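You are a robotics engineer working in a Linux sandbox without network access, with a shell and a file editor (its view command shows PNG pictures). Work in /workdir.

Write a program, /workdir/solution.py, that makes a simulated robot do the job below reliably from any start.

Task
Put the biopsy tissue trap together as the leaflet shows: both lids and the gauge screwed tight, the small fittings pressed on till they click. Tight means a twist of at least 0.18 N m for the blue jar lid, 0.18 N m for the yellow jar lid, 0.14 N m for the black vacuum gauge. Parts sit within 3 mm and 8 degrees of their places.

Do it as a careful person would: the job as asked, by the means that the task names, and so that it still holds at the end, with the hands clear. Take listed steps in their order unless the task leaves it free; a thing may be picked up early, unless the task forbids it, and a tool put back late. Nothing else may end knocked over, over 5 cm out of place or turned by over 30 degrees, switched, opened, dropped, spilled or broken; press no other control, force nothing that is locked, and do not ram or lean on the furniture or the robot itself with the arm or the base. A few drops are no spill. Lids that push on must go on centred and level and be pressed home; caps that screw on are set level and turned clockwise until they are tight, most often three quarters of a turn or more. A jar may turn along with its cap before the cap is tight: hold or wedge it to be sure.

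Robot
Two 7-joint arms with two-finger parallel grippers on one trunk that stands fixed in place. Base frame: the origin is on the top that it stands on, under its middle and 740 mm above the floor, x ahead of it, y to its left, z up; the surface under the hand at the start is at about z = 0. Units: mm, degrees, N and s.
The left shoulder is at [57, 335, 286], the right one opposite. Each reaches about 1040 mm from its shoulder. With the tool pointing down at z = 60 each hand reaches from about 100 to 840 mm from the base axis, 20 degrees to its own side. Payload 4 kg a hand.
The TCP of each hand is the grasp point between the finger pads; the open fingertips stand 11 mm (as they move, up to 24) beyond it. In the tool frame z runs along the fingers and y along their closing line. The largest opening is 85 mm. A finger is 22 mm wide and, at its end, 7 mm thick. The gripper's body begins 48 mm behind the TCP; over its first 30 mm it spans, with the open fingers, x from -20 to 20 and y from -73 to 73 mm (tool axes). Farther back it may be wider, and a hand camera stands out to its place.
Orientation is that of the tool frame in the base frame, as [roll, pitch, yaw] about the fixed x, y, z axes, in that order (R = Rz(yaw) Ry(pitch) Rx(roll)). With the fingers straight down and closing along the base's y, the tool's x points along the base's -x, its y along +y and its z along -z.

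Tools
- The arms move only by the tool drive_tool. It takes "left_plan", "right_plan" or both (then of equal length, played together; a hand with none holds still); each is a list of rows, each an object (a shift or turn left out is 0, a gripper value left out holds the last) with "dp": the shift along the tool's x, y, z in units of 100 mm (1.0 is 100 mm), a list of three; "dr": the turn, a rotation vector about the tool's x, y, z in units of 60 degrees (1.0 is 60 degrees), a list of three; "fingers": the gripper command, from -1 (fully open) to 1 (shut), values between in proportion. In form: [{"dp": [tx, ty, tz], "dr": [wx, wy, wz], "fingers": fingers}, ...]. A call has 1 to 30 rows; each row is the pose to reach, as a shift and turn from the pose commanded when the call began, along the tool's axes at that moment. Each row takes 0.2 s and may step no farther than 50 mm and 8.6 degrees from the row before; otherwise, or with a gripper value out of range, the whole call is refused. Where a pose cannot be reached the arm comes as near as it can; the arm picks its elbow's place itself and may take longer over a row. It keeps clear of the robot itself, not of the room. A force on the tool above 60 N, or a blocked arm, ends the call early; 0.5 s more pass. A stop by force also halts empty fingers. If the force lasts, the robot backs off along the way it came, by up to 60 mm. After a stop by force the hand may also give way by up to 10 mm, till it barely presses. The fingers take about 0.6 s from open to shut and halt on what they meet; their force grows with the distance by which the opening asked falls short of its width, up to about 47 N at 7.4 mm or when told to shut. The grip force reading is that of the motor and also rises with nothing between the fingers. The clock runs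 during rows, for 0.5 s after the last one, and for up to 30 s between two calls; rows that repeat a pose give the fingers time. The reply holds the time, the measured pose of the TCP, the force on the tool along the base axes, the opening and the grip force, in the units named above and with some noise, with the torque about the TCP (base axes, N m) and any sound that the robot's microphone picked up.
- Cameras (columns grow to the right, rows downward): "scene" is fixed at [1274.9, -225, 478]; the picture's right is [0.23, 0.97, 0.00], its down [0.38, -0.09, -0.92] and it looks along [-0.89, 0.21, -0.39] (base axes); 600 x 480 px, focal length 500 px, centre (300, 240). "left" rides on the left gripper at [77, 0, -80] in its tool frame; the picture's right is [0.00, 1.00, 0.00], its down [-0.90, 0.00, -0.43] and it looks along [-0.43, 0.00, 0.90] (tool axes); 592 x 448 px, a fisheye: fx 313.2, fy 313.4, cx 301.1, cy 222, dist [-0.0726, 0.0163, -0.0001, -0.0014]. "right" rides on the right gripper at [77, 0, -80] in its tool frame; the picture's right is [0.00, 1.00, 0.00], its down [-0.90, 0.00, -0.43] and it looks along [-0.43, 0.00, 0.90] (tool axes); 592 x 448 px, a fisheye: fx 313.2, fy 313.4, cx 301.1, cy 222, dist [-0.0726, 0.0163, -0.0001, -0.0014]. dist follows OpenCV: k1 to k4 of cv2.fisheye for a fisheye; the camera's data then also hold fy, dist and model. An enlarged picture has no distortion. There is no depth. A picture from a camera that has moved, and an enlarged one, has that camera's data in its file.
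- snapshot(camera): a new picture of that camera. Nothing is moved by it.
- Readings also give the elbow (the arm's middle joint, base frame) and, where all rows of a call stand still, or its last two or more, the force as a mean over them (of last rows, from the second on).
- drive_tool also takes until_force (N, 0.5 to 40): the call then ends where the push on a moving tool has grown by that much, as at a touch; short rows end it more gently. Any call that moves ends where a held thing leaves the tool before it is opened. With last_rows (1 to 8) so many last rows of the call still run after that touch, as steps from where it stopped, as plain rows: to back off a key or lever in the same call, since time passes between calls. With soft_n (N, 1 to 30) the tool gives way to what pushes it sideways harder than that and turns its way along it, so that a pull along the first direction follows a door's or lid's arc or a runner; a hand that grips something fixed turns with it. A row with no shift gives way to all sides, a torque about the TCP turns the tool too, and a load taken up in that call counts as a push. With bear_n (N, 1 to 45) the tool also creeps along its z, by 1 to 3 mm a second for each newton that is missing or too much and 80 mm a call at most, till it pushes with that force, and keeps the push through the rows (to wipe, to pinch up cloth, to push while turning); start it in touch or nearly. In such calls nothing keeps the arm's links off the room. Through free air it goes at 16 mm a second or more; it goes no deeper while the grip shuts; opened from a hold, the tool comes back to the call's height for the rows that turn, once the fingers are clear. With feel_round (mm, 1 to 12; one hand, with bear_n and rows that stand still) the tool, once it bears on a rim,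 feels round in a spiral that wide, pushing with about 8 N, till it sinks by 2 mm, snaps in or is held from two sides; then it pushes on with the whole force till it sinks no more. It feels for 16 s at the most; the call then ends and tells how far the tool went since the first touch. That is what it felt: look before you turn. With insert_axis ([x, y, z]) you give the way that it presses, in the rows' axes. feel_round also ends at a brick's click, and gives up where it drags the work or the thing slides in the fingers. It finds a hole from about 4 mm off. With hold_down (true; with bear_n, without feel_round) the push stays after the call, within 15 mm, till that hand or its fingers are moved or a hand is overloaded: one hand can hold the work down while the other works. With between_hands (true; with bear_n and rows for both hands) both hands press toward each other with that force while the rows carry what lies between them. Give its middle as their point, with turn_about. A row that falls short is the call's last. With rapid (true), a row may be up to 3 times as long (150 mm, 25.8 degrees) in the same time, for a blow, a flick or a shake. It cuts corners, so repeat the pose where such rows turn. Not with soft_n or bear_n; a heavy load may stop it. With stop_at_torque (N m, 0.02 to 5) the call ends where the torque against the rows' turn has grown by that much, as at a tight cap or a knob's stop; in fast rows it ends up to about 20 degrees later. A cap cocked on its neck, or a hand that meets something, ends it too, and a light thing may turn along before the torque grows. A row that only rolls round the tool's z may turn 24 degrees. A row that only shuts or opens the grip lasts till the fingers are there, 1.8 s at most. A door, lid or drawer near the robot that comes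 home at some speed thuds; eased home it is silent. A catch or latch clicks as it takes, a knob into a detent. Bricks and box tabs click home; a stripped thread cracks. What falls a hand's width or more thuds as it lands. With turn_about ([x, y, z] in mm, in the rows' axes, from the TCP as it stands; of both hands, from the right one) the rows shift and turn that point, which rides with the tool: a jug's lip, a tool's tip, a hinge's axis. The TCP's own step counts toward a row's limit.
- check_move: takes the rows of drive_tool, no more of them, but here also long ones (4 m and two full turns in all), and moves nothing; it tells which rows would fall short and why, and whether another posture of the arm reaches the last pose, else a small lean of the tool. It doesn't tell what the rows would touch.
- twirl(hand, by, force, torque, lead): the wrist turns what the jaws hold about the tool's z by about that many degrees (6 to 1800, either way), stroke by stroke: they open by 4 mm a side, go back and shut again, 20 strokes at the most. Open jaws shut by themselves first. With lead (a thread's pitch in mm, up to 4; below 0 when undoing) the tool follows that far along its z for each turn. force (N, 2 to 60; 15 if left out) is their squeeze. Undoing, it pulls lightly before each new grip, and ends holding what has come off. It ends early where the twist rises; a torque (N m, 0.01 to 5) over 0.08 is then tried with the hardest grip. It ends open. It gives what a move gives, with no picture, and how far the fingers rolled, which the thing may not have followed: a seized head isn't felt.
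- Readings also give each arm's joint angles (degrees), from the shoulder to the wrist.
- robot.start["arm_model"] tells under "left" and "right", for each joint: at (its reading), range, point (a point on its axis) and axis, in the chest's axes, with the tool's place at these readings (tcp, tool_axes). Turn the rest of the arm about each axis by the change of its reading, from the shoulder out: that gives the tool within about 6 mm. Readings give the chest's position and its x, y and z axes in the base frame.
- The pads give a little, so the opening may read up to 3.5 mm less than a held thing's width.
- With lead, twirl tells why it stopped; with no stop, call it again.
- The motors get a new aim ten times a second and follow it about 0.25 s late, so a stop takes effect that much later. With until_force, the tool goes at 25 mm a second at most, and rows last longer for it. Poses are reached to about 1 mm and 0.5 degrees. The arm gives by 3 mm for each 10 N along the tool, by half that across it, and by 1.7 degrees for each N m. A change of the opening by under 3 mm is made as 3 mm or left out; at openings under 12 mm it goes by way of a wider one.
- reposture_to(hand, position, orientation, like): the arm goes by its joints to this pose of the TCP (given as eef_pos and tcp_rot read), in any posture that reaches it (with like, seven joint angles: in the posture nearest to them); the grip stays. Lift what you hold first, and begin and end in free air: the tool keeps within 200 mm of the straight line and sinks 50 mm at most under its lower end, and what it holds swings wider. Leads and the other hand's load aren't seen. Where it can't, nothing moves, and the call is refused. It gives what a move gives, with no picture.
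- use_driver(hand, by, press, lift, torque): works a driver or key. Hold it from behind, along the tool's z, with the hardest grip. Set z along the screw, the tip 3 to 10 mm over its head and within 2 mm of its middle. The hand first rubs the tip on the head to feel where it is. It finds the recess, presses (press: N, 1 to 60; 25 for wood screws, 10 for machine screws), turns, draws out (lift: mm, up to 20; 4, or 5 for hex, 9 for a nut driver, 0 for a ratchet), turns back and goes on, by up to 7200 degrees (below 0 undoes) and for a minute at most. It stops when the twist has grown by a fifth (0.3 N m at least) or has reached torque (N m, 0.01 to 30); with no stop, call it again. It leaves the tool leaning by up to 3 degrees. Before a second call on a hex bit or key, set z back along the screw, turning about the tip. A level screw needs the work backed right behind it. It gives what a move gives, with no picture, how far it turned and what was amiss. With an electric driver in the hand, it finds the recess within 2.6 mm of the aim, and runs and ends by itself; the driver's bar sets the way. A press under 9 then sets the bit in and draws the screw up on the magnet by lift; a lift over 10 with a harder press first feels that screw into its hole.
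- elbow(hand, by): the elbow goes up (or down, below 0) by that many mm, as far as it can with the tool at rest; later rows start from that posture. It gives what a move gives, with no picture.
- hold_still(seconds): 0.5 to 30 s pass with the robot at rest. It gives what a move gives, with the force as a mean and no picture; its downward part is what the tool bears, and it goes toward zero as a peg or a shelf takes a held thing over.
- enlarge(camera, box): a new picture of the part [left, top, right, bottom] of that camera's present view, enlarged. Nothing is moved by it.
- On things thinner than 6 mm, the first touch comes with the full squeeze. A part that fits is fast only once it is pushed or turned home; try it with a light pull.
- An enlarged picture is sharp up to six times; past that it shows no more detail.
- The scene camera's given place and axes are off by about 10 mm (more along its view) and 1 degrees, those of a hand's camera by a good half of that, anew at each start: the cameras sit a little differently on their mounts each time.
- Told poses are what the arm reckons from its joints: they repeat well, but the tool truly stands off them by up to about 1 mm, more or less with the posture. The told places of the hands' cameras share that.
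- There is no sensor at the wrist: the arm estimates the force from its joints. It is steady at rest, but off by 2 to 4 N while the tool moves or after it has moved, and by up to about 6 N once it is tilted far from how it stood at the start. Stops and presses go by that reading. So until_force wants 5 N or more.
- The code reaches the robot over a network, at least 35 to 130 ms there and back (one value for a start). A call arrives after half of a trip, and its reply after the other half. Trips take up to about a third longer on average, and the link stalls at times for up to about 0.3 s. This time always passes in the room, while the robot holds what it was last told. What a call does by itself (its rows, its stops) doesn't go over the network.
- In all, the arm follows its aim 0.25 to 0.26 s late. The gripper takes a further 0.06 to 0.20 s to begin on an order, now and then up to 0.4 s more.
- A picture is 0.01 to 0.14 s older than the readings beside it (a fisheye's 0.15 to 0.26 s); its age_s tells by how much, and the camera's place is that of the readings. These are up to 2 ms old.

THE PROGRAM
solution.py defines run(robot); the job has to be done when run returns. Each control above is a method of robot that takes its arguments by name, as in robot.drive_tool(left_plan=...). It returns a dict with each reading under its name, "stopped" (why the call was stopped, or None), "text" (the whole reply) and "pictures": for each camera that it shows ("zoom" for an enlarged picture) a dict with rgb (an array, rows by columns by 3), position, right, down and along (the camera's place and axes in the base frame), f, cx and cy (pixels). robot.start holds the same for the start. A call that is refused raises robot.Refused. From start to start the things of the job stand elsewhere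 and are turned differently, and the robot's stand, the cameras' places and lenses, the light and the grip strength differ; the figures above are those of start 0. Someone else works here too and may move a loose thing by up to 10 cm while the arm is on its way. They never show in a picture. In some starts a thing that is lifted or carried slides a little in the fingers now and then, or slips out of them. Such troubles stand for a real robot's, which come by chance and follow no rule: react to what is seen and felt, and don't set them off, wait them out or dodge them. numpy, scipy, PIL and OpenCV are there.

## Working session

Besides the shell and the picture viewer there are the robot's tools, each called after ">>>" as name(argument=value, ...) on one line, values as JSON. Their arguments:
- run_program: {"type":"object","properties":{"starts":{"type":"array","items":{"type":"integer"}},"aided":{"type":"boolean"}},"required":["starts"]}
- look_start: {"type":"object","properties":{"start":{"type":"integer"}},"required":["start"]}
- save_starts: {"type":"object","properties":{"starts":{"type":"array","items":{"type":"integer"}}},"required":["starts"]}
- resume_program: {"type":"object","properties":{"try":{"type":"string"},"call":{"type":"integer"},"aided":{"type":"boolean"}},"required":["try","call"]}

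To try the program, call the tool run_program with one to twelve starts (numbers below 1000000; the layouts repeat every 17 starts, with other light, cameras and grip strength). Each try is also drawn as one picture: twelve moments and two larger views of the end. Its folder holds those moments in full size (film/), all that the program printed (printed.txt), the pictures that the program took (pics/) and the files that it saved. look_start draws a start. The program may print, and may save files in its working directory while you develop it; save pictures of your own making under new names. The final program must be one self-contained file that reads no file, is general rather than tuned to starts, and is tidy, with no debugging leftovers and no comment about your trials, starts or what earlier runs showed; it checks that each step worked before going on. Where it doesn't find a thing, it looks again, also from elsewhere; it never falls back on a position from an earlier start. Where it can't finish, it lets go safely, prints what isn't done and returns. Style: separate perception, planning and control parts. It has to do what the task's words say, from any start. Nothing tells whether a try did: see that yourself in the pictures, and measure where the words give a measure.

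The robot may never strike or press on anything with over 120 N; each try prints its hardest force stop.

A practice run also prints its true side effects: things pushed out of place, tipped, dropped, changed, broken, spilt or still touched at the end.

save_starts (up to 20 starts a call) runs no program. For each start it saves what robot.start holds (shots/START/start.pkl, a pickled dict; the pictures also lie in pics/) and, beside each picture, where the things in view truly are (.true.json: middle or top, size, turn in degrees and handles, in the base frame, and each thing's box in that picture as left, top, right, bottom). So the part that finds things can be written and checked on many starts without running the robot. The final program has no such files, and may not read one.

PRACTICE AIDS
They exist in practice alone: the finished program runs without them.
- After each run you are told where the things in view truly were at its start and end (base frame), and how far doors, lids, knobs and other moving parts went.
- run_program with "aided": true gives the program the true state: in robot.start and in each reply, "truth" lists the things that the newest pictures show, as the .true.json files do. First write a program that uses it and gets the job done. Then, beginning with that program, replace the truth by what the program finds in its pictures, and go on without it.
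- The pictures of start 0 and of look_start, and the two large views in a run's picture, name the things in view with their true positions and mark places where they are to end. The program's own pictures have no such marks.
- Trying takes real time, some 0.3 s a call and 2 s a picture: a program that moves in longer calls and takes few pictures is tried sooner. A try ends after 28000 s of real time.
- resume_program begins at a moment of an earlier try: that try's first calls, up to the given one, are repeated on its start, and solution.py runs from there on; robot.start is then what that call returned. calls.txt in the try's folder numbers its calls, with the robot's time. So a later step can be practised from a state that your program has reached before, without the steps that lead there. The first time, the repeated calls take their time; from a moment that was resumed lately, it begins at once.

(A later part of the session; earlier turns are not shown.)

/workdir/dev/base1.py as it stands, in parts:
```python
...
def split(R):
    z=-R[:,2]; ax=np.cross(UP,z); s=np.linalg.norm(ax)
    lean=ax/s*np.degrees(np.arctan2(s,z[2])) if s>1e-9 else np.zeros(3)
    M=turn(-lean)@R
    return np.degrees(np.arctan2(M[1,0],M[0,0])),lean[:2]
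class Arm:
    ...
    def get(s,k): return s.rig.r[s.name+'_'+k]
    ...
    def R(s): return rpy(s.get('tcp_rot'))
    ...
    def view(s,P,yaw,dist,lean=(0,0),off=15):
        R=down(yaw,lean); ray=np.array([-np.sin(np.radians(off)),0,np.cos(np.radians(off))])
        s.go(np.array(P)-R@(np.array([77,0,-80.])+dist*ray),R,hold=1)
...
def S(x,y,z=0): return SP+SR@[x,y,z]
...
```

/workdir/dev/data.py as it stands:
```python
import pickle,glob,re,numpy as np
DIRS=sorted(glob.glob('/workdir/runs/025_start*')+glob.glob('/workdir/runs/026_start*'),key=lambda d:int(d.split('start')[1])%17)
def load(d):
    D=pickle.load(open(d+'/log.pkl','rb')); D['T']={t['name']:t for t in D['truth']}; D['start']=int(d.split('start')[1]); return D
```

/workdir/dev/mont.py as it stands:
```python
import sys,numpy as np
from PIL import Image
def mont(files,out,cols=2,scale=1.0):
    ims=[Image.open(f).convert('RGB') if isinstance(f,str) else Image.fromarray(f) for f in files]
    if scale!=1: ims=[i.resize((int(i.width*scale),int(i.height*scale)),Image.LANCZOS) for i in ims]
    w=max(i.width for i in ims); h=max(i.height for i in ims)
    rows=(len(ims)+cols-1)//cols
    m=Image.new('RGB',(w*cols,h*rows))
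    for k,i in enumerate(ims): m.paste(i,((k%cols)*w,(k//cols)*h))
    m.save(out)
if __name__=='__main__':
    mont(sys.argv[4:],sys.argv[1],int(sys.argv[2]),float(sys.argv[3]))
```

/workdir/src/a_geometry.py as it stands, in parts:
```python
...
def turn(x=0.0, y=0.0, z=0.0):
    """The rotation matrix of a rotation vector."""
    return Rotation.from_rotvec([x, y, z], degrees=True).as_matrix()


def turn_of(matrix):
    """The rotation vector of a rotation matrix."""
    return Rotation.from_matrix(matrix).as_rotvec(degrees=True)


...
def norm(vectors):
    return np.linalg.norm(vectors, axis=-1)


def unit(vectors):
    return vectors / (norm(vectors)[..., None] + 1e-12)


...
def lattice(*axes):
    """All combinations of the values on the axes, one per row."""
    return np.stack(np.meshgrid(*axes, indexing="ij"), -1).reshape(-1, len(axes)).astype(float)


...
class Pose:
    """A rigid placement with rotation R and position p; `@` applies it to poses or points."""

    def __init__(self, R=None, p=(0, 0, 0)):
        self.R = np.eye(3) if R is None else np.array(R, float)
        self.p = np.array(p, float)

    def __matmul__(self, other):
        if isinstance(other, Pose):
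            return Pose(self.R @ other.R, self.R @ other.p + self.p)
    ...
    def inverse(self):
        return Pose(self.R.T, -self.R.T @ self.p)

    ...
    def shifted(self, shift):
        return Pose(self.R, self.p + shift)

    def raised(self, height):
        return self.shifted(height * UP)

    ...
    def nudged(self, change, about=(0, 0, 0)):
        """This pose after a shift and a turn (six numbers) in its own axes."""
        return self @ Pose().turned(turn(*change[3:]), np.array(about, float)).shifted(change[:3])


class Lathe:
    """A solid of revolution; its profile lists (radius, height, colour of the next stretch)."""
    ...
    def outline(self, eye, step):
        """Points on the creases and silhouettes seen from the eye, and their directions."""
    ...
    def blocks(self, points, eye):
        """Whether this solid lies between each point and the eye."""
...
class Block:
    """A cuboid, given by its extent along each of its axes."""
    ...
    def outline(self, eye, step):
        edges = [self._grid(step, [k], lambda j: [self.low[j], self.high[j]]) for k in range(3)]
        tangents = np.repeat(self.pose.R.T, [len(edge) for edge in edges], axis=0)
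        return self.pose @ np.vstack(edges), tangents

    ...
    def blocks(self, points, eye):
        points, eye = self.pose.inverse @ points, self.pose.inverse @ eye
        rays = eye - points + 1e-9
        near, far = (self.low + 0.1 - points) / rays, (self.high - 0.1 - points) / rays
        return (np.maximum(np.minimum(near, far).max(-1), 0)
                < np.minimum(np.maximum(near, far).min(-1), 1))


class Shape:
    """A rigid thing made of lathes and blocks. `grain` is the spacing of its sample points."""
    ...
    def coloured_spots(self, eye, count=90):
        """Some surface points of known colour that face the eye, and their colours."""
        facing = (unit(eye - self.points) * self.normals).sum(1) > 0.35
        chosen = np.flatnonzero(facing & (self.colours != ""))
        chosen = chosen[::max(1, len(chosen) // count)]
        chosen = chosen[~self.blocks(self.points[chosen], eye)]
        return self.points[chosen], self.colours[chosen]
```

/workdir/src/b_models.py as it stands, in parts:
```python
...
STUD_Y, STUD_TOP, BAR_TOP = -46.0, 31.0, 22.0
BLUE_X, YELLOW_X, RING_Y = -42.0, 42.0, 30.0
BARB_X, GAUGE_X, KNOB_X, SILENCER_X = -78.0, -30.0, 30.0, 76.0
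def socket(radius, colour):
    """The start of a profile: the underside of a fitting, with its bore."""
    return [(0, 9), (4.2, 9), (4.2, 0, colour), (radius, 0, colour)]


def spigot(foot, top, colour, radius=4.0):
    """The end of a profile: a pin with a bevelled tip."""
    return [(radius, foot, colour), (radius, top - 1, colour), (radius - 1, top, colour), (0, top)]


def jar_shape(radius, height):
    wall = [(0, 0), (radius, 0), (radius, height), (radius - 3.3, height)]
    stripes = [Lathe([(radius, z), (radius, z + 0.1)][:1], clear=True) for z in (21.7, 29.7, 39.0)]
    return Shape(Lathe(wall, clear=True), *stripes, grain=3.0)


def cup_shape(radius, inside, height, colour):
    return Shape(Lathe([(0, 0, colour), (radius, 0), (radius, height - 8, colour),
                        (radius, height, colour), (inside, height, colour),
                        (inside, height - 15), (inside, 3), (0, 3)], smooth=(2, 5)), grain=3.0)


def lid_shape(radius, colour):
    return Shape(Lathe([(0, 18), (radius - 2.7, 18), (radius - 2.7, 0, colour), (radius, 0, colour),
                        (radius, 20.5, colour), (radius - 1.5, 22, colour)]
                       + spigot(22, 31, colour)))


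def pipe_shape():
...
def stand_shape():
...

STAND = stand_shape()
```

View /tmp/a.png

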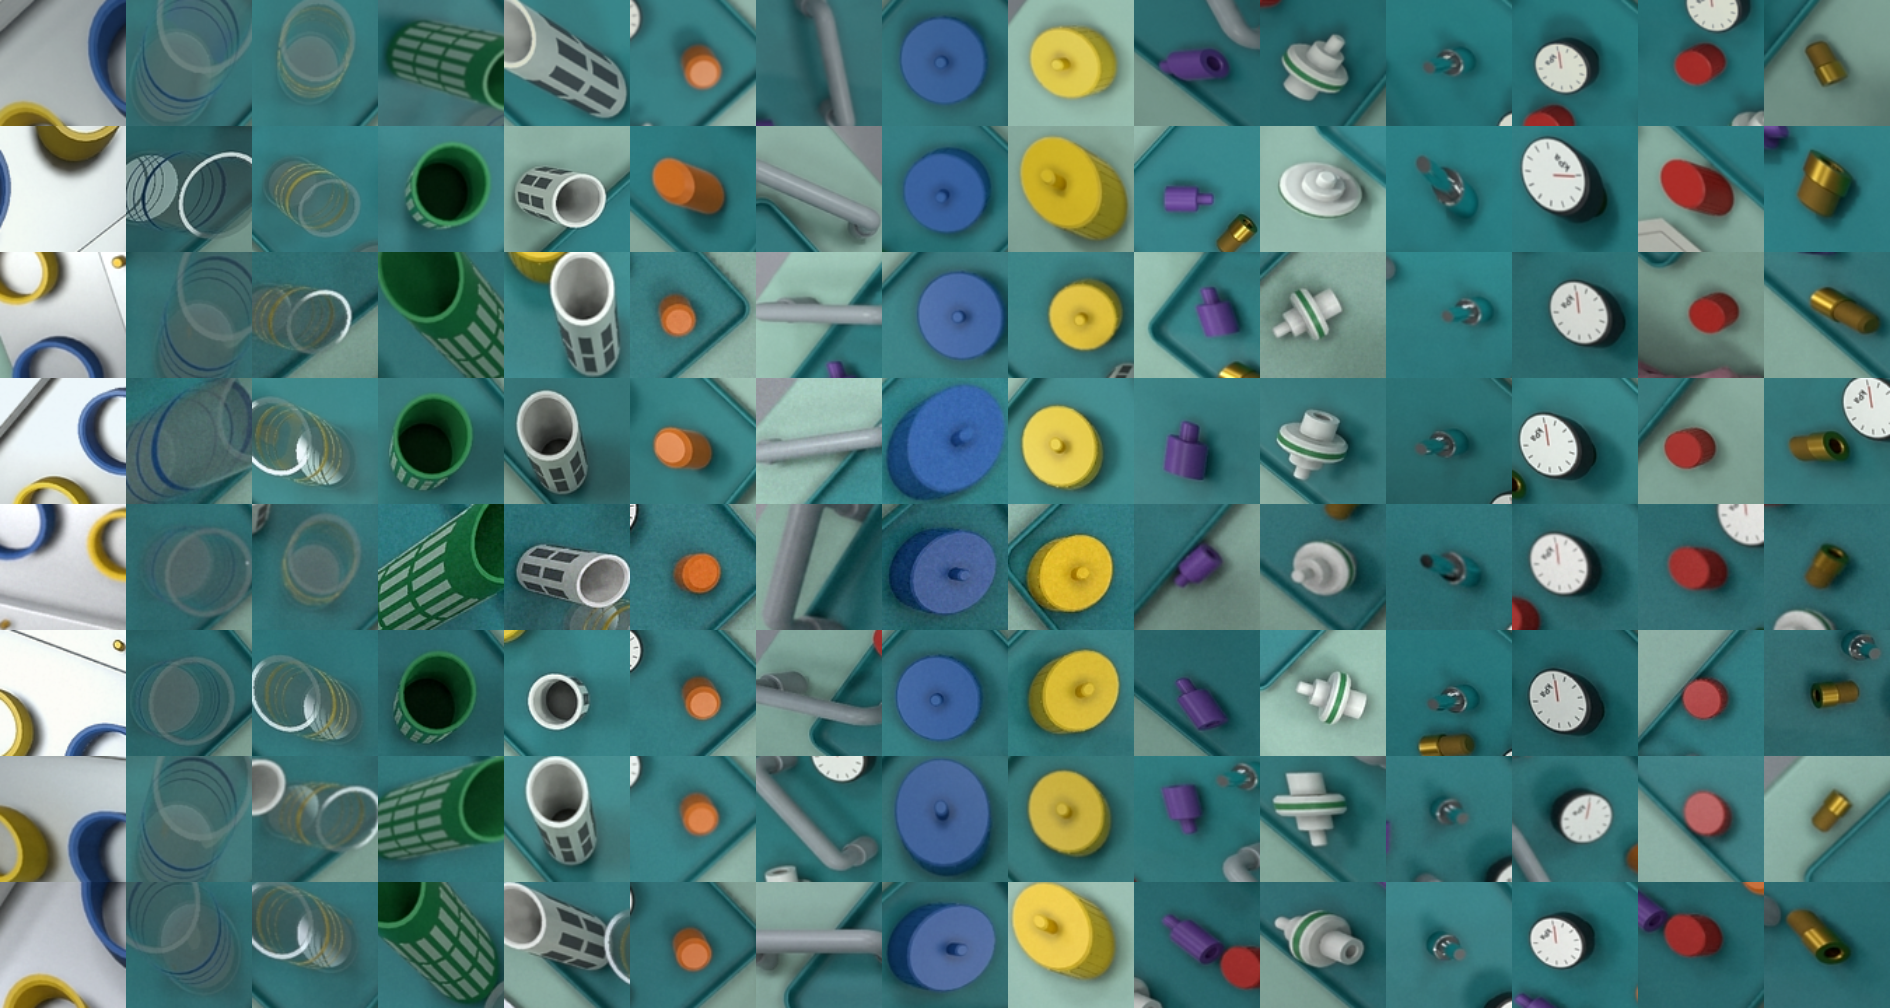

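```bash
cd /workdir && python3 - <<'E'
s=open('src/b_models.py').read()
s=s.replace('Lathe([(radius, z), (radius, z + 0.1)][:1], clear=True)','Lathe([(radius, z)], clear=True)')
s=s.replace('''STAND = stand_shape()
''','''STAND = stand_shape()
LEAFLET = Shape(Block((-210, 210), (-96, 96), (0, 3)),
                Block((-210, 210), (0, 5), (0, 297), "grey", Pose(turn(x=-30), (0, -96, 5))),
                grain=6.0)


@dataclass(eq=False)
class Part:
    """A part of the trap and how it is mounted."""

    name: str
    shape: Shape
    colour: str          # what to look for first; "" for glass and mirror metal
    seat: tuple          # its foot on the finished trap, in the stand's frame
    joint: str           # "drop", "screw" or "press"
    entry: float         # the height of the rim or pin that its foot has to pass
    width: float         # between the fingers
    tips: float          # how far over its foot the fingertips hold it
    waist: float         # where along its axis it is held while it lies
    carrier: str = ""    # the part that it sits in or on, if not the stand itself
    round: bool = True   # whether it looks the same from all sides
    travel: float = 0.0  # how far its thread draws it down
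    turns: float = 0.0   # the turns that this takes

    @cached_property
    def core(self):
        """A point within the part."""
        return np.array([0, 0, self.shape.height / 2 if self.round else self.waist])

    @cached_property
    def rests(self):
        """The poses in which it can rest on a level top at height 0, its core over the origin."""
        tilts = [0.0, 90.0]
        if self.round:
            profile = self.shape.solids[0].profile
            section = np.vstack([profile, profile * [-1, 1]])
            hull = ConvexHull(section)
            tilts = []
            for ends, (across, along, _) in zip(section[hull.simplices], hull.equations):
                span = np.sort((ends - self.core[1:]) @ [-along, across])
                if across > -1e-6 and span[1] - span[0] > 7 and span[0] < 3 and span[1] > -6:
                    tilts.append(np.degrees(np.arctan2(abs(across), -along)))
        poses = [Pose(turn(y=tilt)) @ Pose(p=-self.core) for tilt in sorted(tilts)]
        return [pose.raised(-(pose @ self.shape.points)[:, 2].min()) for pose in poses]


BLUE, YELLOW = (BLUE_X, RING_Y), (YELLOW_X, RING_Y)
PARTS = {part.name: part for part in (
    Part("collecting jar", jar_shape(25, 70), "", (*BLUE, 6), "drop", 22, 50, 44, 45),
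    Part("overflow jar", jar_shape(20, 56), "", (*YELLOW, 6), "drop", 22, 40, 32, 35),
    Part("tissue basket", cup_shape(21, 18.6, 75, "green"), "green", (*BLUE, 10), "drop",
         76, 42, 62, 50, "collecting jar"),
    Part("float cage", cup_shape(16, 13.3, 61, "grey"), "grey", (*YELLOW, 10), "drop",
         62, 32, 48, 40, "overflow jar"),
    Part("float", Shape(Lathe([(0, 0, "orange"), (10, 0, "orange"), (12, 2, "orange"),
                               (12, 25, "orange"), (9, 28, "orange"), (0, 28)])),
         "orange", (*YELLOW, 14), "drop", 71, 24, 17, 16, "float cage"),
    Part("blue lid", lid_shape(28, "blue"), "blue", (*BLUE, 67.7), "screw",
         76, 56, 6, 13, "collecting jar", travel=6.3, turns=1.5),
    Part("yellow lid", lid_shape(23, "yellow"), "yellow", (*YELLOW, 53.7), "screw",
         62, 46, 6, 13, "overflow jar", travel=6.3, turns=1.5),
    Part("check valve", Shape(Lathe(socket(9, "purple") + [(9, 21.2, "purple"), (8.2, 22, "purple")]
                                    + spigot(22, 33, "purple")), grain=2.0),
         "purple", (*BLUE, 90), "press", 99, 18, 7, 12, "blue lid"),
    Part("air filter", Shape(Lathe(socket(9, "grey") + [
        (9, 14, "grey"), (16, 14, "grey"), (18, 16), (18, 18, "green"), (18, 22), (18, 24, "grey"),
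        (16, 26, "grey"), (9, 26, "grey"), (9, 36, "grey")] + spigot(36, 47, "grey"))),
         "grey", (*YELLOW, 76), "press", 85, 36, 12, 20, "yellow lid"),
    Part("link pipe", pipe_shape(), "grey", (0, RING_Y, 112), "drop",
         123, 12, 26, 34, round=False),
    Part("vacuum gauge", Shape(Lathe(socket(10, None) + [
        (10, 13), (19, 13, "black"), (19, 24.6), (17.2, 26, "grey"), (0, 26)])),
         "grey", (GAUGE_X, STUD_Y, BAR_TOP), "screw", STUD_TOP, 38, 11, 19, travel=3.0, turns=3.0),
    Part("hose barb", Shape(Lathe(socket(9, None) + [
        (9, 13), (8.2, 14), (3.8, 14), (3.8, 22.5), (5.6, 22.5), (3.8, 32), (0, 32)]), grain=2.0),
         "", (BARB_X, STUD_Y, BAR_TOP), "press", STUD_TOP, 18, 3, 9),
    Part("regulator knob", Shape(Lathe(socket(13, "red") + [(13, 17, "red"), (12, 18, "red"),
                                                            (0, 18)])),
         "red", (KNOB_X, STUD_Y, BAR_TOP), "press", STUD_TOP, 26, 5, 10),
    Part("silencer", Shape(Lathe(socket(9, "brass") + [
        (9, 12), (7.6, 12, "brass"), (7.5, 26, "brass"), (5.5, 28, "brass"), (0, 28)]), grain=2.0),
         "brass", (SILENCER_X, STUD_Y, BAR_TOP), "press", STUD_TOP, 18, 3, 11),
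)}
''')
open('src/b_models.py','w').write(s)
E
cat > src/c_perception.py <<'E'


# ======================================================================================
# Perception
# ======================================================================================

TABLE_RGB = np.array([136.0, 170.0, 158.0])
# Ranges of hue and of saturation, once the table's colour is balanced to TABLE_RGB.
HUES = {"red": (-18, 11, 0.35, 1), "orange": (11, 33, 0.4, 1), "brass": (31, 70, 0.4, 1),
        "yellow": (38, 66, 0.35, 1), "green": (90, 162, 0.42, 1), "tray": (168, 200, 0.36, 1),
        "blue": (204, 245, 0.28, 1), "purple": (248, 305, 0.28, 1), "table": (95, 190, 0.1, 0.36)}


def sample(image, pixels):
    """The image's values at an array of (column, row) pairs; zero outside the image."""
    flat = pixels.reshape(-1, 2).astype(np.float32)
    padded = np.pad(flat, ((0, 256 - len(flat) % 256), (0, 0))).reshape(-1, 256, 2)
    values = cv2.remap(image, padded, None, cv2.INTER_LINEAR).reshape(-1, *image.shape[2:])
    return values[:len(flat)].reshape(pixels.shape[:-1] + image.shape[2:])


class Camera:
    """What has been learnt about a hand's camera: the error of its mount and its colour gain."""

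    def __init__(self):
        self.mount, self.gain = Pose(), np.ones(3)

    def balance(self, pictures):
        """Sets the gain from the commonest pale green in the pictures, which is the table."""
        rgb = np.vstack([cv2.blur(p.rgb, (5, 5))[::6, ::6].reshape(-1, 3) for p in pictures]) + 1.0
        red, blue = np.log(rgb[:, [0, 2]] / rgb[:, [1]]).T
        pale_green = (np.abs(red + blue + 0.32) < 0.2) & (red > -0.6)
        if pale_green.mean() > 0.02:
            self.gain = TABLE_RGB / np.median(rgb[pale_green], axis=0)


class Picture:
    """A picture with its camera's geometry. `screens` are (solid, pose) pairs in its way."""

    def __init__(self, data, camera, screens=()):
        left, _, right = np.linalg.svd(np.transpose([data["right"], data["down"], data["along"]]))
        self.told = Pose(left @ right, data["position"])
        self.rgb, self.camera, self.screens = np.asarray(data["rgb"]), camera, list(screens)
        self.focal = np.array([data["f"], data.get("fy", data["f"])], float)
        self.centre = np.array([data["cx"], data["cy"]]) - 0.5
        self.bend = np.r_[1.0, data["dist"]][::-1] if data.get("model") == "fisheye" else None
        self._cache = {}

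    @property
    def pose(self):
        return self.told @ self.camera.mount

    def pixels(self, local):
        """The pixels at which points of the camera's frame appear."""
        if self.bend is None:
            return self.centre + self.focal * local[..., :2] / np.maximum(local[..., 2:], 1.0)
        off_axis = np.hypot(local[..., 0], local[..., 1])[..., None] + 1e-9
        angle = np.arctan2(off_axis, local[..., 2:])
        bent = angle * np.polyval(self.bend, angle ** 2)
        return self.centre + self.focal * bent * local[..., :2] / off_axis

    def project(self, points):
        return self.pixels(self.pose.inverse @ points)

    def scale(self, point):
        """Pixels per mm at a point."""
        return self.focal[0] / norm(point - self.pose.p)

    def sees(self, points):
        local = self.pose.inverse @ points
        pixels = self.pixels(local)
        seen = ((pixels > 2) & (pixels < np.array(self.rgb.shape[1::-1]) - 3)).all(-1)
        seen &= local[:, 2] > 0.6 * norm(local)
        for solid, pose in self.screens:
            if seen.any():
                seen[seen] = ~solid.blocks(pose.inverse @ points[seen], pose.inverse @ self.pose.p)
        return seen

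    def _kept(self, key, make):
        if key not in self._cache:
            self._cache[key] = make()
        return self._cache[key]

    def colour(self, name):
        """A mask, 0 or 255, of the pixels with that colour; for "", of those on an edge."""
        def make():
            if not name:
                return np.uint8(255) * (norm(self._edge_field(0)) > 0.4)
            rgb = cv2.GaussianBlur(self.rgb.astype(np.float32), (0, 0), 0.8)
            rgb *= (self.camera.gain / 255).astype(np.float32)
            hue, saturation, value = cv2.split(cv2.cvtColor(rgb, cv2.COLOR_RGB2HSV))
            greenish = 1 - (rgb[..., 0] + rgb[..., 2]) / (2 * rgb[..., 1] + 1e-3) > 0.07
            if name == "grey":
                mask = ~greenish & (saturation < 0.27) & (value > 0.2)
            elif name == "black":
                mask = value < 0.25
            else:
                low, high, palest, deepest = HUES[name]
                mask = ((hue - low) % 360 < high - low) & (value > 0.08)
                mask &= (saturation >= palest) & (saturation <= deepest)
                mask &= greenish | (name != "table")
            return np.uint8(255) * mask
        return self._kept(name, make)

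    def _soft(self, level):
        """The smoothed picture, halved in size `level` times."""
        if level:
            return self._kept(level, lambda: cv2.pyrDown(self._soft(level - 1)))
        return self._kept(0, lambda: cv2.GaussianBlur(
            np.sqrt(self.rgb.astype(np.float32) / 255), (0, 0), 0.9))

    def _edge_field(self, level):
        """Per pixel, the doubled angle of the edge as a vector no longer than one."""
        def make():
            gx, gy = (cv2.Sobel(self._soft(level), cv2.CV_32F, *order, scale=1 / 8)
                      for order in ((1, 0), (0, 1)))
            xx, xy, yy = ((a * b).sum(-1) for a, b in ((gx, gx), (gx, gy), (gy, gy)))
            return np.dstack([xx - yy, 2 * xy]) / (xx + yy + np.float32(0.011 ** 2))[..., None]
        return self._kept(("edges", level), make)

    def edge_agreement(self, pixels, normals, tolerance):
        """From -1 to 1: whether edges with these normals pass within `tolerance` pixels."""
        level = int(np.clip(np.round(np.log2(tolerance / 1.3)), 0, 4))
        doubled = np.c_[normals[:, 0] ** 2 - normals[:, 1] ** 2, 2 * normals.prod(1)]
        return (sample(self._edge_field(level), pixels / 2 ** level) * doubled).sum(-1)

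    def nearest_edges(self, pixels, normals, reach):
        """How far along each normal the likeliest edge lies, and how clear it is (0 to 1)."""
        level = int(np.clip(np.floor(np.log2(reach / 4.0)), 0, 3))
        reach = max(reach / 2 ** level, 2.0)
        ways = np.arange(-np.ceil(reach) - 1, np.ceil(reach) + 1.01, 0.5)
        line = sample(self._soft(level),
                      pixels[:, None] / 2 ** level + normals[:, None] * ways[:, None])
        slope, ways = norm(line[:, 2:] - line[:, :-2]), ways[2:-2]
        before, here, after = slope[:, :-2], slope[:, 1:-1], slope[:, 2:]
        merit = ((here > before) & (here >= after)) * here / (here + 0.02)
        merit *= np.exp(-0.5 * (ways / (0.8 * reach)) ** 2)
        best = np.arange(len(merit)), merit.argmax(1)
        before, here, after = before[best], here[best], after[best]
        curve = np.minimum(before - 2 * here + after, -1e-6)
        way = ways[best[1]] + np.clip(0.25 * (before - after) / curve, -0.25, 0.25)
        return way * 2 ** level, (merit[best] > 0) * here ** 2 / (here ** 2 + 0.012 ** 2)


def seen_outline(shape, pose, picture, step):
    """The visible edge points of a shape, their normals in the picture, and the share in view."""
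    points, tangents = shape.outline(pose.inverse @ picture.pose.p, step)
    seen = picture.sees(pose @ points)
    points, tangents = points[seen], tangents[seen]
    run = picture.project(pose @ (points + 0.1 * tangents)) - picture.project(pose @ points)
    return points, unit(run[:, ::-1] * [-1, 1]), seen.mean() if len(seen) else 0.0


def in_view(shape, pose, pictures):
    """The pictures that show a fair part of the shape, the best first."""
    probes = pose @ shape.points[::max(1, len(shape.points) // 24)]
    shares = [picture.sees(probes).mean() for picture in pictures]
    ranks = sorted(range(len(pictures)), key=lambda k: -shares[k] * pictures[k].scale(probes[0]))
    return [pictures[k] for k in ranks if shares[k] > 0.2]


def match(shape, pose, pictures, tolerance, shifts=np.zeros((1, 3))):
    """For each shift of the pose: how well edges and colours agree with the shape, up to 1."""
    total, weight = np.zeros(len(shifts)), 1e-6
    for picture in pictures:
        points, normals, share = seen_outline(shape, pose, picture, 1.4 * shape.grain)
        if len(points) < 8:
            continue
        pixels = picture.project((pose @ points) + shifts[:, None])
        score = picture.edge_agreement(pixels, normals, tolerance * picture.scale(pose.p)).mean(1)
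        spots, colours = shape.coloured_spots(pose.inverse @ picture.pose.p)
        seen = picture.sees(pose @ spots)
        if seen.sum() >= 5:
            pixels, colours = picture.project((pose @ spots[seen]) + shifts[:, None]), colours[seen]
            right = sum(sample(picture.colour(name), pixels[:, colours == name]).sum(1)
                        for name in set(colours)) / (255.0 * len(colours))
            score *= right
        total, weight = total + share * score, weight + share
    return total / max(weight, 0.3)


def fit(shape, pictures, placed, slack, reaches):
    """Fits unknowns x so that the shape's edges fall on those of the pictures.

    placed(x, picture) is the shape's pose in the frame of the picture's camera; x starts at zero
    and is expected to stay within `slack`. Edges are sought within each of `reaches` in turn.
    """
    x, stiffness = np.zeros(len(slack)), 1.0 / np.square(slack)
    for reach in reaches:
        slopes, gaps, weights = [], [], []
        for picture in pictures:
            local = placed(x, picture)
            pose = picture.pose @ local
            points, normals, share = seen_outline(shape, pose, picture, 0.5 * shape.grain)
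            if len(points) < 8:
                continue
            scale, pixels = picture.scale(pose @ shape.middle), picture.pixels(local @ points)
            gap, clarity = picture.nearest_edges(pixels, normals, reach * scale)
            moved = [picture.pixels(placed(x + 0.01 * probe, picture) @ points) - pixels
                     for probe in np.eye(len(x))]
            slopes.append((np.array(moved) * normals).sum(-1).T / (0.01 * scale))
            gaps.append(gap / scale)
            weights.append(clarity * 60 * share / len(points) / (0.15 ** 2 + (0.6 / scale) ** 2))
        if not gaps:
            break
        slopes, gaps, weights = map(np.concatenate, (slopes, gaps, weights))
        change = np.zeros(len(x))
        for _ in range(8):
            trust = weights / (1 + ((slopes @ change - gaps) / max(0.15, reach / 2.5)) ** 2) ** 2
            change = np.linalg.solve((slopes.T * trust) @ slopes + np.diag(stiffness),
                                     (slopes.T * trust) @ gaps - stiffness * x)
        x = x + change
    return x


def refine(shape, pose, pictures, slack, reaches=(2.5, 1.8, 1.2, 0.8, 0.5), frame=Pose()):
    """The pose that fits the pictures best; `slack` is for shifts and turns in the frame's axes."""
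    pivot = Pose(frame.R, pose @ shape.middle)
    within = pivot.inverse @ pose
    x = fit(shape, pictures, lambda x, picture: picture.pose.inverse @ pivot.nudged(x) @ within,
            slack, reaches)
    return pivot.nudged(x) @ within


def sweep(shape, poses, pictures, reach, step, keep=3):
    """Tries each pose shifted level by up to `reach`; gives the best few as (score, pose)."""
    ways = np.arange(-(reach // step), reach // step + 1) * step
    shifts, found = lattice(ways, ways, [0]), []
    for pose in poses:
        scores = match(shape, pose, pictures, 0.6 * step, shifts)
        found.append((scores.max(), pose.shifted(shifts[scores.argmax()])))
    return sorted(found, key=lambda entry: -entry[0])[:keep]


def spun(pose, place, angles):
    """The pose turned about the vertical by each angle, then moved from the origin to the place."""
    return [Pose(turn(z=angle), place) @ pose for angle in angles]


class Plan:
    """A grid of cells over the space in front of the robot, as seen from above."""

    CELL = 4.0
    cells = lattice(np.arange(-160, 1000, CELL), np.arange(-700, 700, CELL))
    size = (290, 350)

    @classmethod
    def share(cls, pictures, colours, height, within=None):
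        """Per cell, the share of the pictures that show one of the colours at that height."""
        chosen = np.ones(len(cls.cells), bool) if within is None else within.ravel()
        points = np.c_[cls.cells[chosen], np.full(chosen.sum(), height)]
        votes, views = np.zeros(len(points)), np.zeros(len(points))
        for picture in pictures:
            seen = picture.sees(points)
            pixels = picture.project(points[seen])
            votes[seen] += sum(sample(picture.colour(name), pixels) / 255.0 for name in colours)
            views += seen
        shares = np.zeros(len(cls.cells), np.float32)
        shares[chosen] = votes / np.maximum(views, 1)
        return shares.reshape(cls.size)

    @classmethod
    def peaks(cls, heat, blur, apart, count):
        """The hottest places of a map, at least `apart` from each other."""
        heat, places = cv2.GaussianBlur(heat, (0, 0), blur / cls.CELL).ravel(), []
        least = max(0.2 * heat.max(), 0.03)
        while len(places) < count and heat.max() > least:
            places.append(cls.cells[heat.argmax()])
            heat[np.abs(cls.cells - places[-1]).max(1) < apart] = 0
        return places

    @classmethod
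    def patches(cls, mask):
        """The connected patches of a mask as arrays of cell places, the largest first."""
        count, labels = cv2.connectedComponents(mask.astype(np.uint8))
        return sorted((cls.cells[labels.ravel() == k] for k in range(1, count)), key=len)[::-1]

    @classmethod
    def under(cls, points, margin=0.0):
        """The cells within a margin of the convex outline of some points."""
        sides = ConvexHull(np.asarray(points)[:, :2]).equations
        return (cls.cells @ sides[:, :2].T + sides[:, 2] < margin).all(1).reshape(cls.size)
E
cat > dev/lib.py <<'E'
import glob,sys,time,pickle,json
sys.path.insert(0,'/workdir/dev')
for f in sorted(glob.glob('/workdir/src/[a-y]_*.py')): exec(compile(open(f).read(),f,'exec'))
from data import DIRS,load
from mont import mont
np.set_printoptions(precision=2,suppress=True,linewidth=200)
def overlay(pic,items,up=1,col=(255,0,255)):
    im=cv2.resize(np.ascontiguousarray(pic.rgb),None,fx=up,fy=up,interpolation=cv2.INTER_CUBIC)
    for shape,pose in items:
        pts,_,_=seen_outline(shape,pose,pic,max(.5,3/up/pic.scale(pose.p)))
        for u in ((pic.project(pose@pts)+.5)*up).astype(int):
            if 0<=u[0]<im.shape[1] and 0<=u[1]<im.shape[0]: im[u[1],u[0]]=col
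    return im
def truth_of(T,name):
    c=[t for n,t in T.items() if all(w in n for w in name.split()) and not(name=='float' and 'cage' in n)]
    return c[0] if c else None
def survey(d):
    """pictures of a logged survey, mounts fitted to the true stand"""
    D=load(d); cams={h:Camera() for h in('left','right')}
    P=[Picture(l['pic'],cams[l['hand']]) for l in D['log']]
    for p in P:
        if p.bend is not None: p.screens.append((Block((-500,500),(12,500),(50,60)),p.told))
    t=D['T']['trap stand']; R=turn(z=t['yaw']); S=Pose(R,[*t['centre'][:2],0])
    for h,c in cams.items():
        Q=[p for p in P if p.camera is c and p.bend is None]; c.balance(Q); Q=in_view(STAND,S,Q)
        s,S1=sweep(STAND,[S],Q,24,3)[0]; c.mount=Pose(p=-Q[0].pose.R.T@(S1.p-S.p)); m=c.mount
        x=fit(STAND,Q,lambda x,p:(p.told@m.nudged(x)).inverse@S,[6,6,6,.6,.6,.6],[5,4,3,2,1.5,1]); c.mount=m.nudged(x)
        D['q'+h]=match(STAND,S,Q,1)[0]
    return D,P,S,cams
E
cat > /tmp/t1.py <<'E'
import sys; sys.path.insert(0,'/workdir/dev')
from lib import *
for n,p in PARTS.items(): print(n,[round(r.tilt) for r in p.rests],len(p.shape.points),end='; ')
print()
ims=[]
for d in DIRS[:3]:
    t0=time.time(); D,P,S,cams=survey(d); print(D['start'],D['qleft'],D['qright'],[np.r_[c.mount.p,turn_of(c.mount.R)] for c in cams.values()],time.time()-t0)
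    t=D['T']['trap leaflet']; L=Pose(turn(z=t['yaw']),[*t['centre'][:2],0])
    Q=in_view(LEAFLET,L,[p for p in P if p.bend is None])
    ims+=[overlay(p,[(LEAFLET,L),(STAND,S)]) for p in Q[:2]]
mont(ims,'/tmp/a.png',3)
E
python3 /tmp/t1.py
```

```text
collecting jar [0, 90, 180] 1610; overflow jar [0, 90, 180] 1023; tissue basket [0, 90, 180] 2419; float cage [0, 90, 180] 1480; float [0, 90, 180] 519; blue lid [0, 90, 159] 2122; yellow lid [0, 90, 154] 1628; check valve [0, 90, 115] 649; air filter [0, 61, 90, 122] 963; link pipe [0, 90] 1514; vacuum gauge [0, 55, 90, 180] 853; hose barb [0, 90, 105, 180] 608; regulator knob [0, 90, 180] 486; silencer [0, 90, 96, 180] 617; 
0 0.8408928761410469 0.8640425511987614 [array([-3.09, -1.15, 11.77, -0.1 ,  0.07,  0.08]), array([ 0.1 , -1.17,  1.83, -0.42, -0.07,  0.58])] 2.717020273208618
18 0.861038948157041 0.8414164120636696 [array([ 1.77, -1.45, -2.18,  0.19,  0.16, -0.22]), array([ 1.16, -0.75, -6.17, -0.13,  0.11, -0.24])] 2.6765618324279785
2 0.8532456694737741 0.8308492294590661 [array([ 4.08, -3.44, -0.07,  0.32,  0.11,  0.64]), array([ 3.64, -3.57,  4.78, -0.22, -0.49, -0.21])] 2.419769525527954
```

View /tmp/a.png

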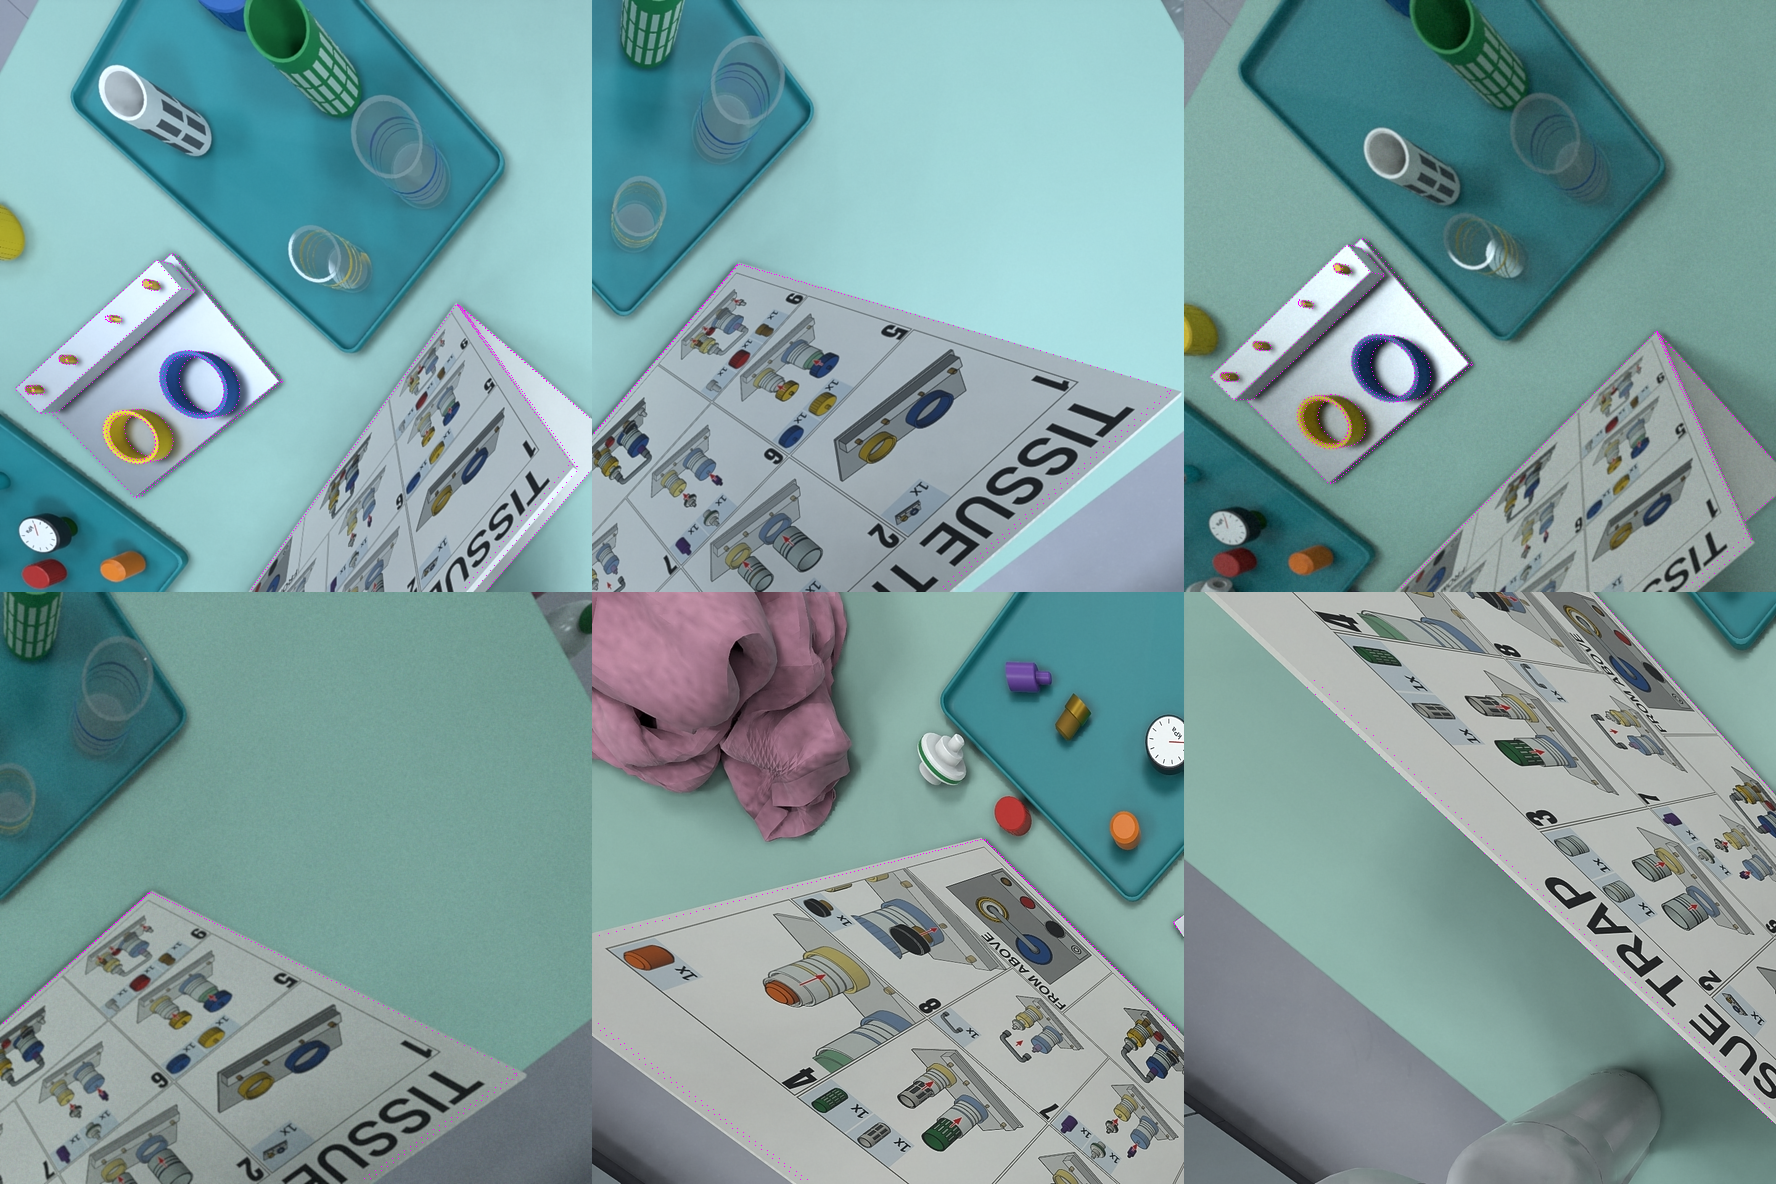

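```bash
cd /workdir && cat > /tmp/t2.py <<'E'
import sys; sys.path.insert(0,'/workdir/dev')
from lib import *
from scipy.optimize import minimize
Z=[]
for d in DIRS[:4]:
    D,P,S,cams=survey(d); t=D['T']['trap leaflet']; L=Pose(turn(z=t['yaw']),[*t['centre'][:2],0]); Z.append((L,in_view(LEAFLET,L,[p for p in P if p.bend is None])))
for ang in (29,30,31,32):
  for ln in (297,300,303):
    Sh=Shape(Block((-210, 210), (-96, 96), (0, 3)),Block((-210, 210), (0, 4), (0, ln), None, Pose(turn(x=-ang), (0, -96, 5))),grain=8.0)
    print(ang,ln,np.array([match(Sh,refine(Sh,L,Q,[5,5,.01,.01,.01,2],(6,4,2)),Q,1)[0] for L,Q in Z]))
E
python3 /tmp/t2.py
```

```text
29 297 [0.71 0.69 0.74 0.76]
29 300 [0.72 0.74 0.78 0.77]
29 303 [0.77 0.76 0.82 0.8 ]
30 297 [0.78 0.79 0.78 0.75]
30 300 [0.86 0.84 0.79 0.76]
30 303 [0.75 0.82 0.79 0.75]
31 297 [0.73 0.73 0.73 0.69]
31 300 [0.76 0.69 0.69 0.64]
31 303 [0.67 0.67 0.68 0.62]
32 297 [0.67 0.66 0.66 0.63]
32 300 [0.66 0.65 0.66 0.63]
32 303 [0.65 0.65 0.67 0.62]
```

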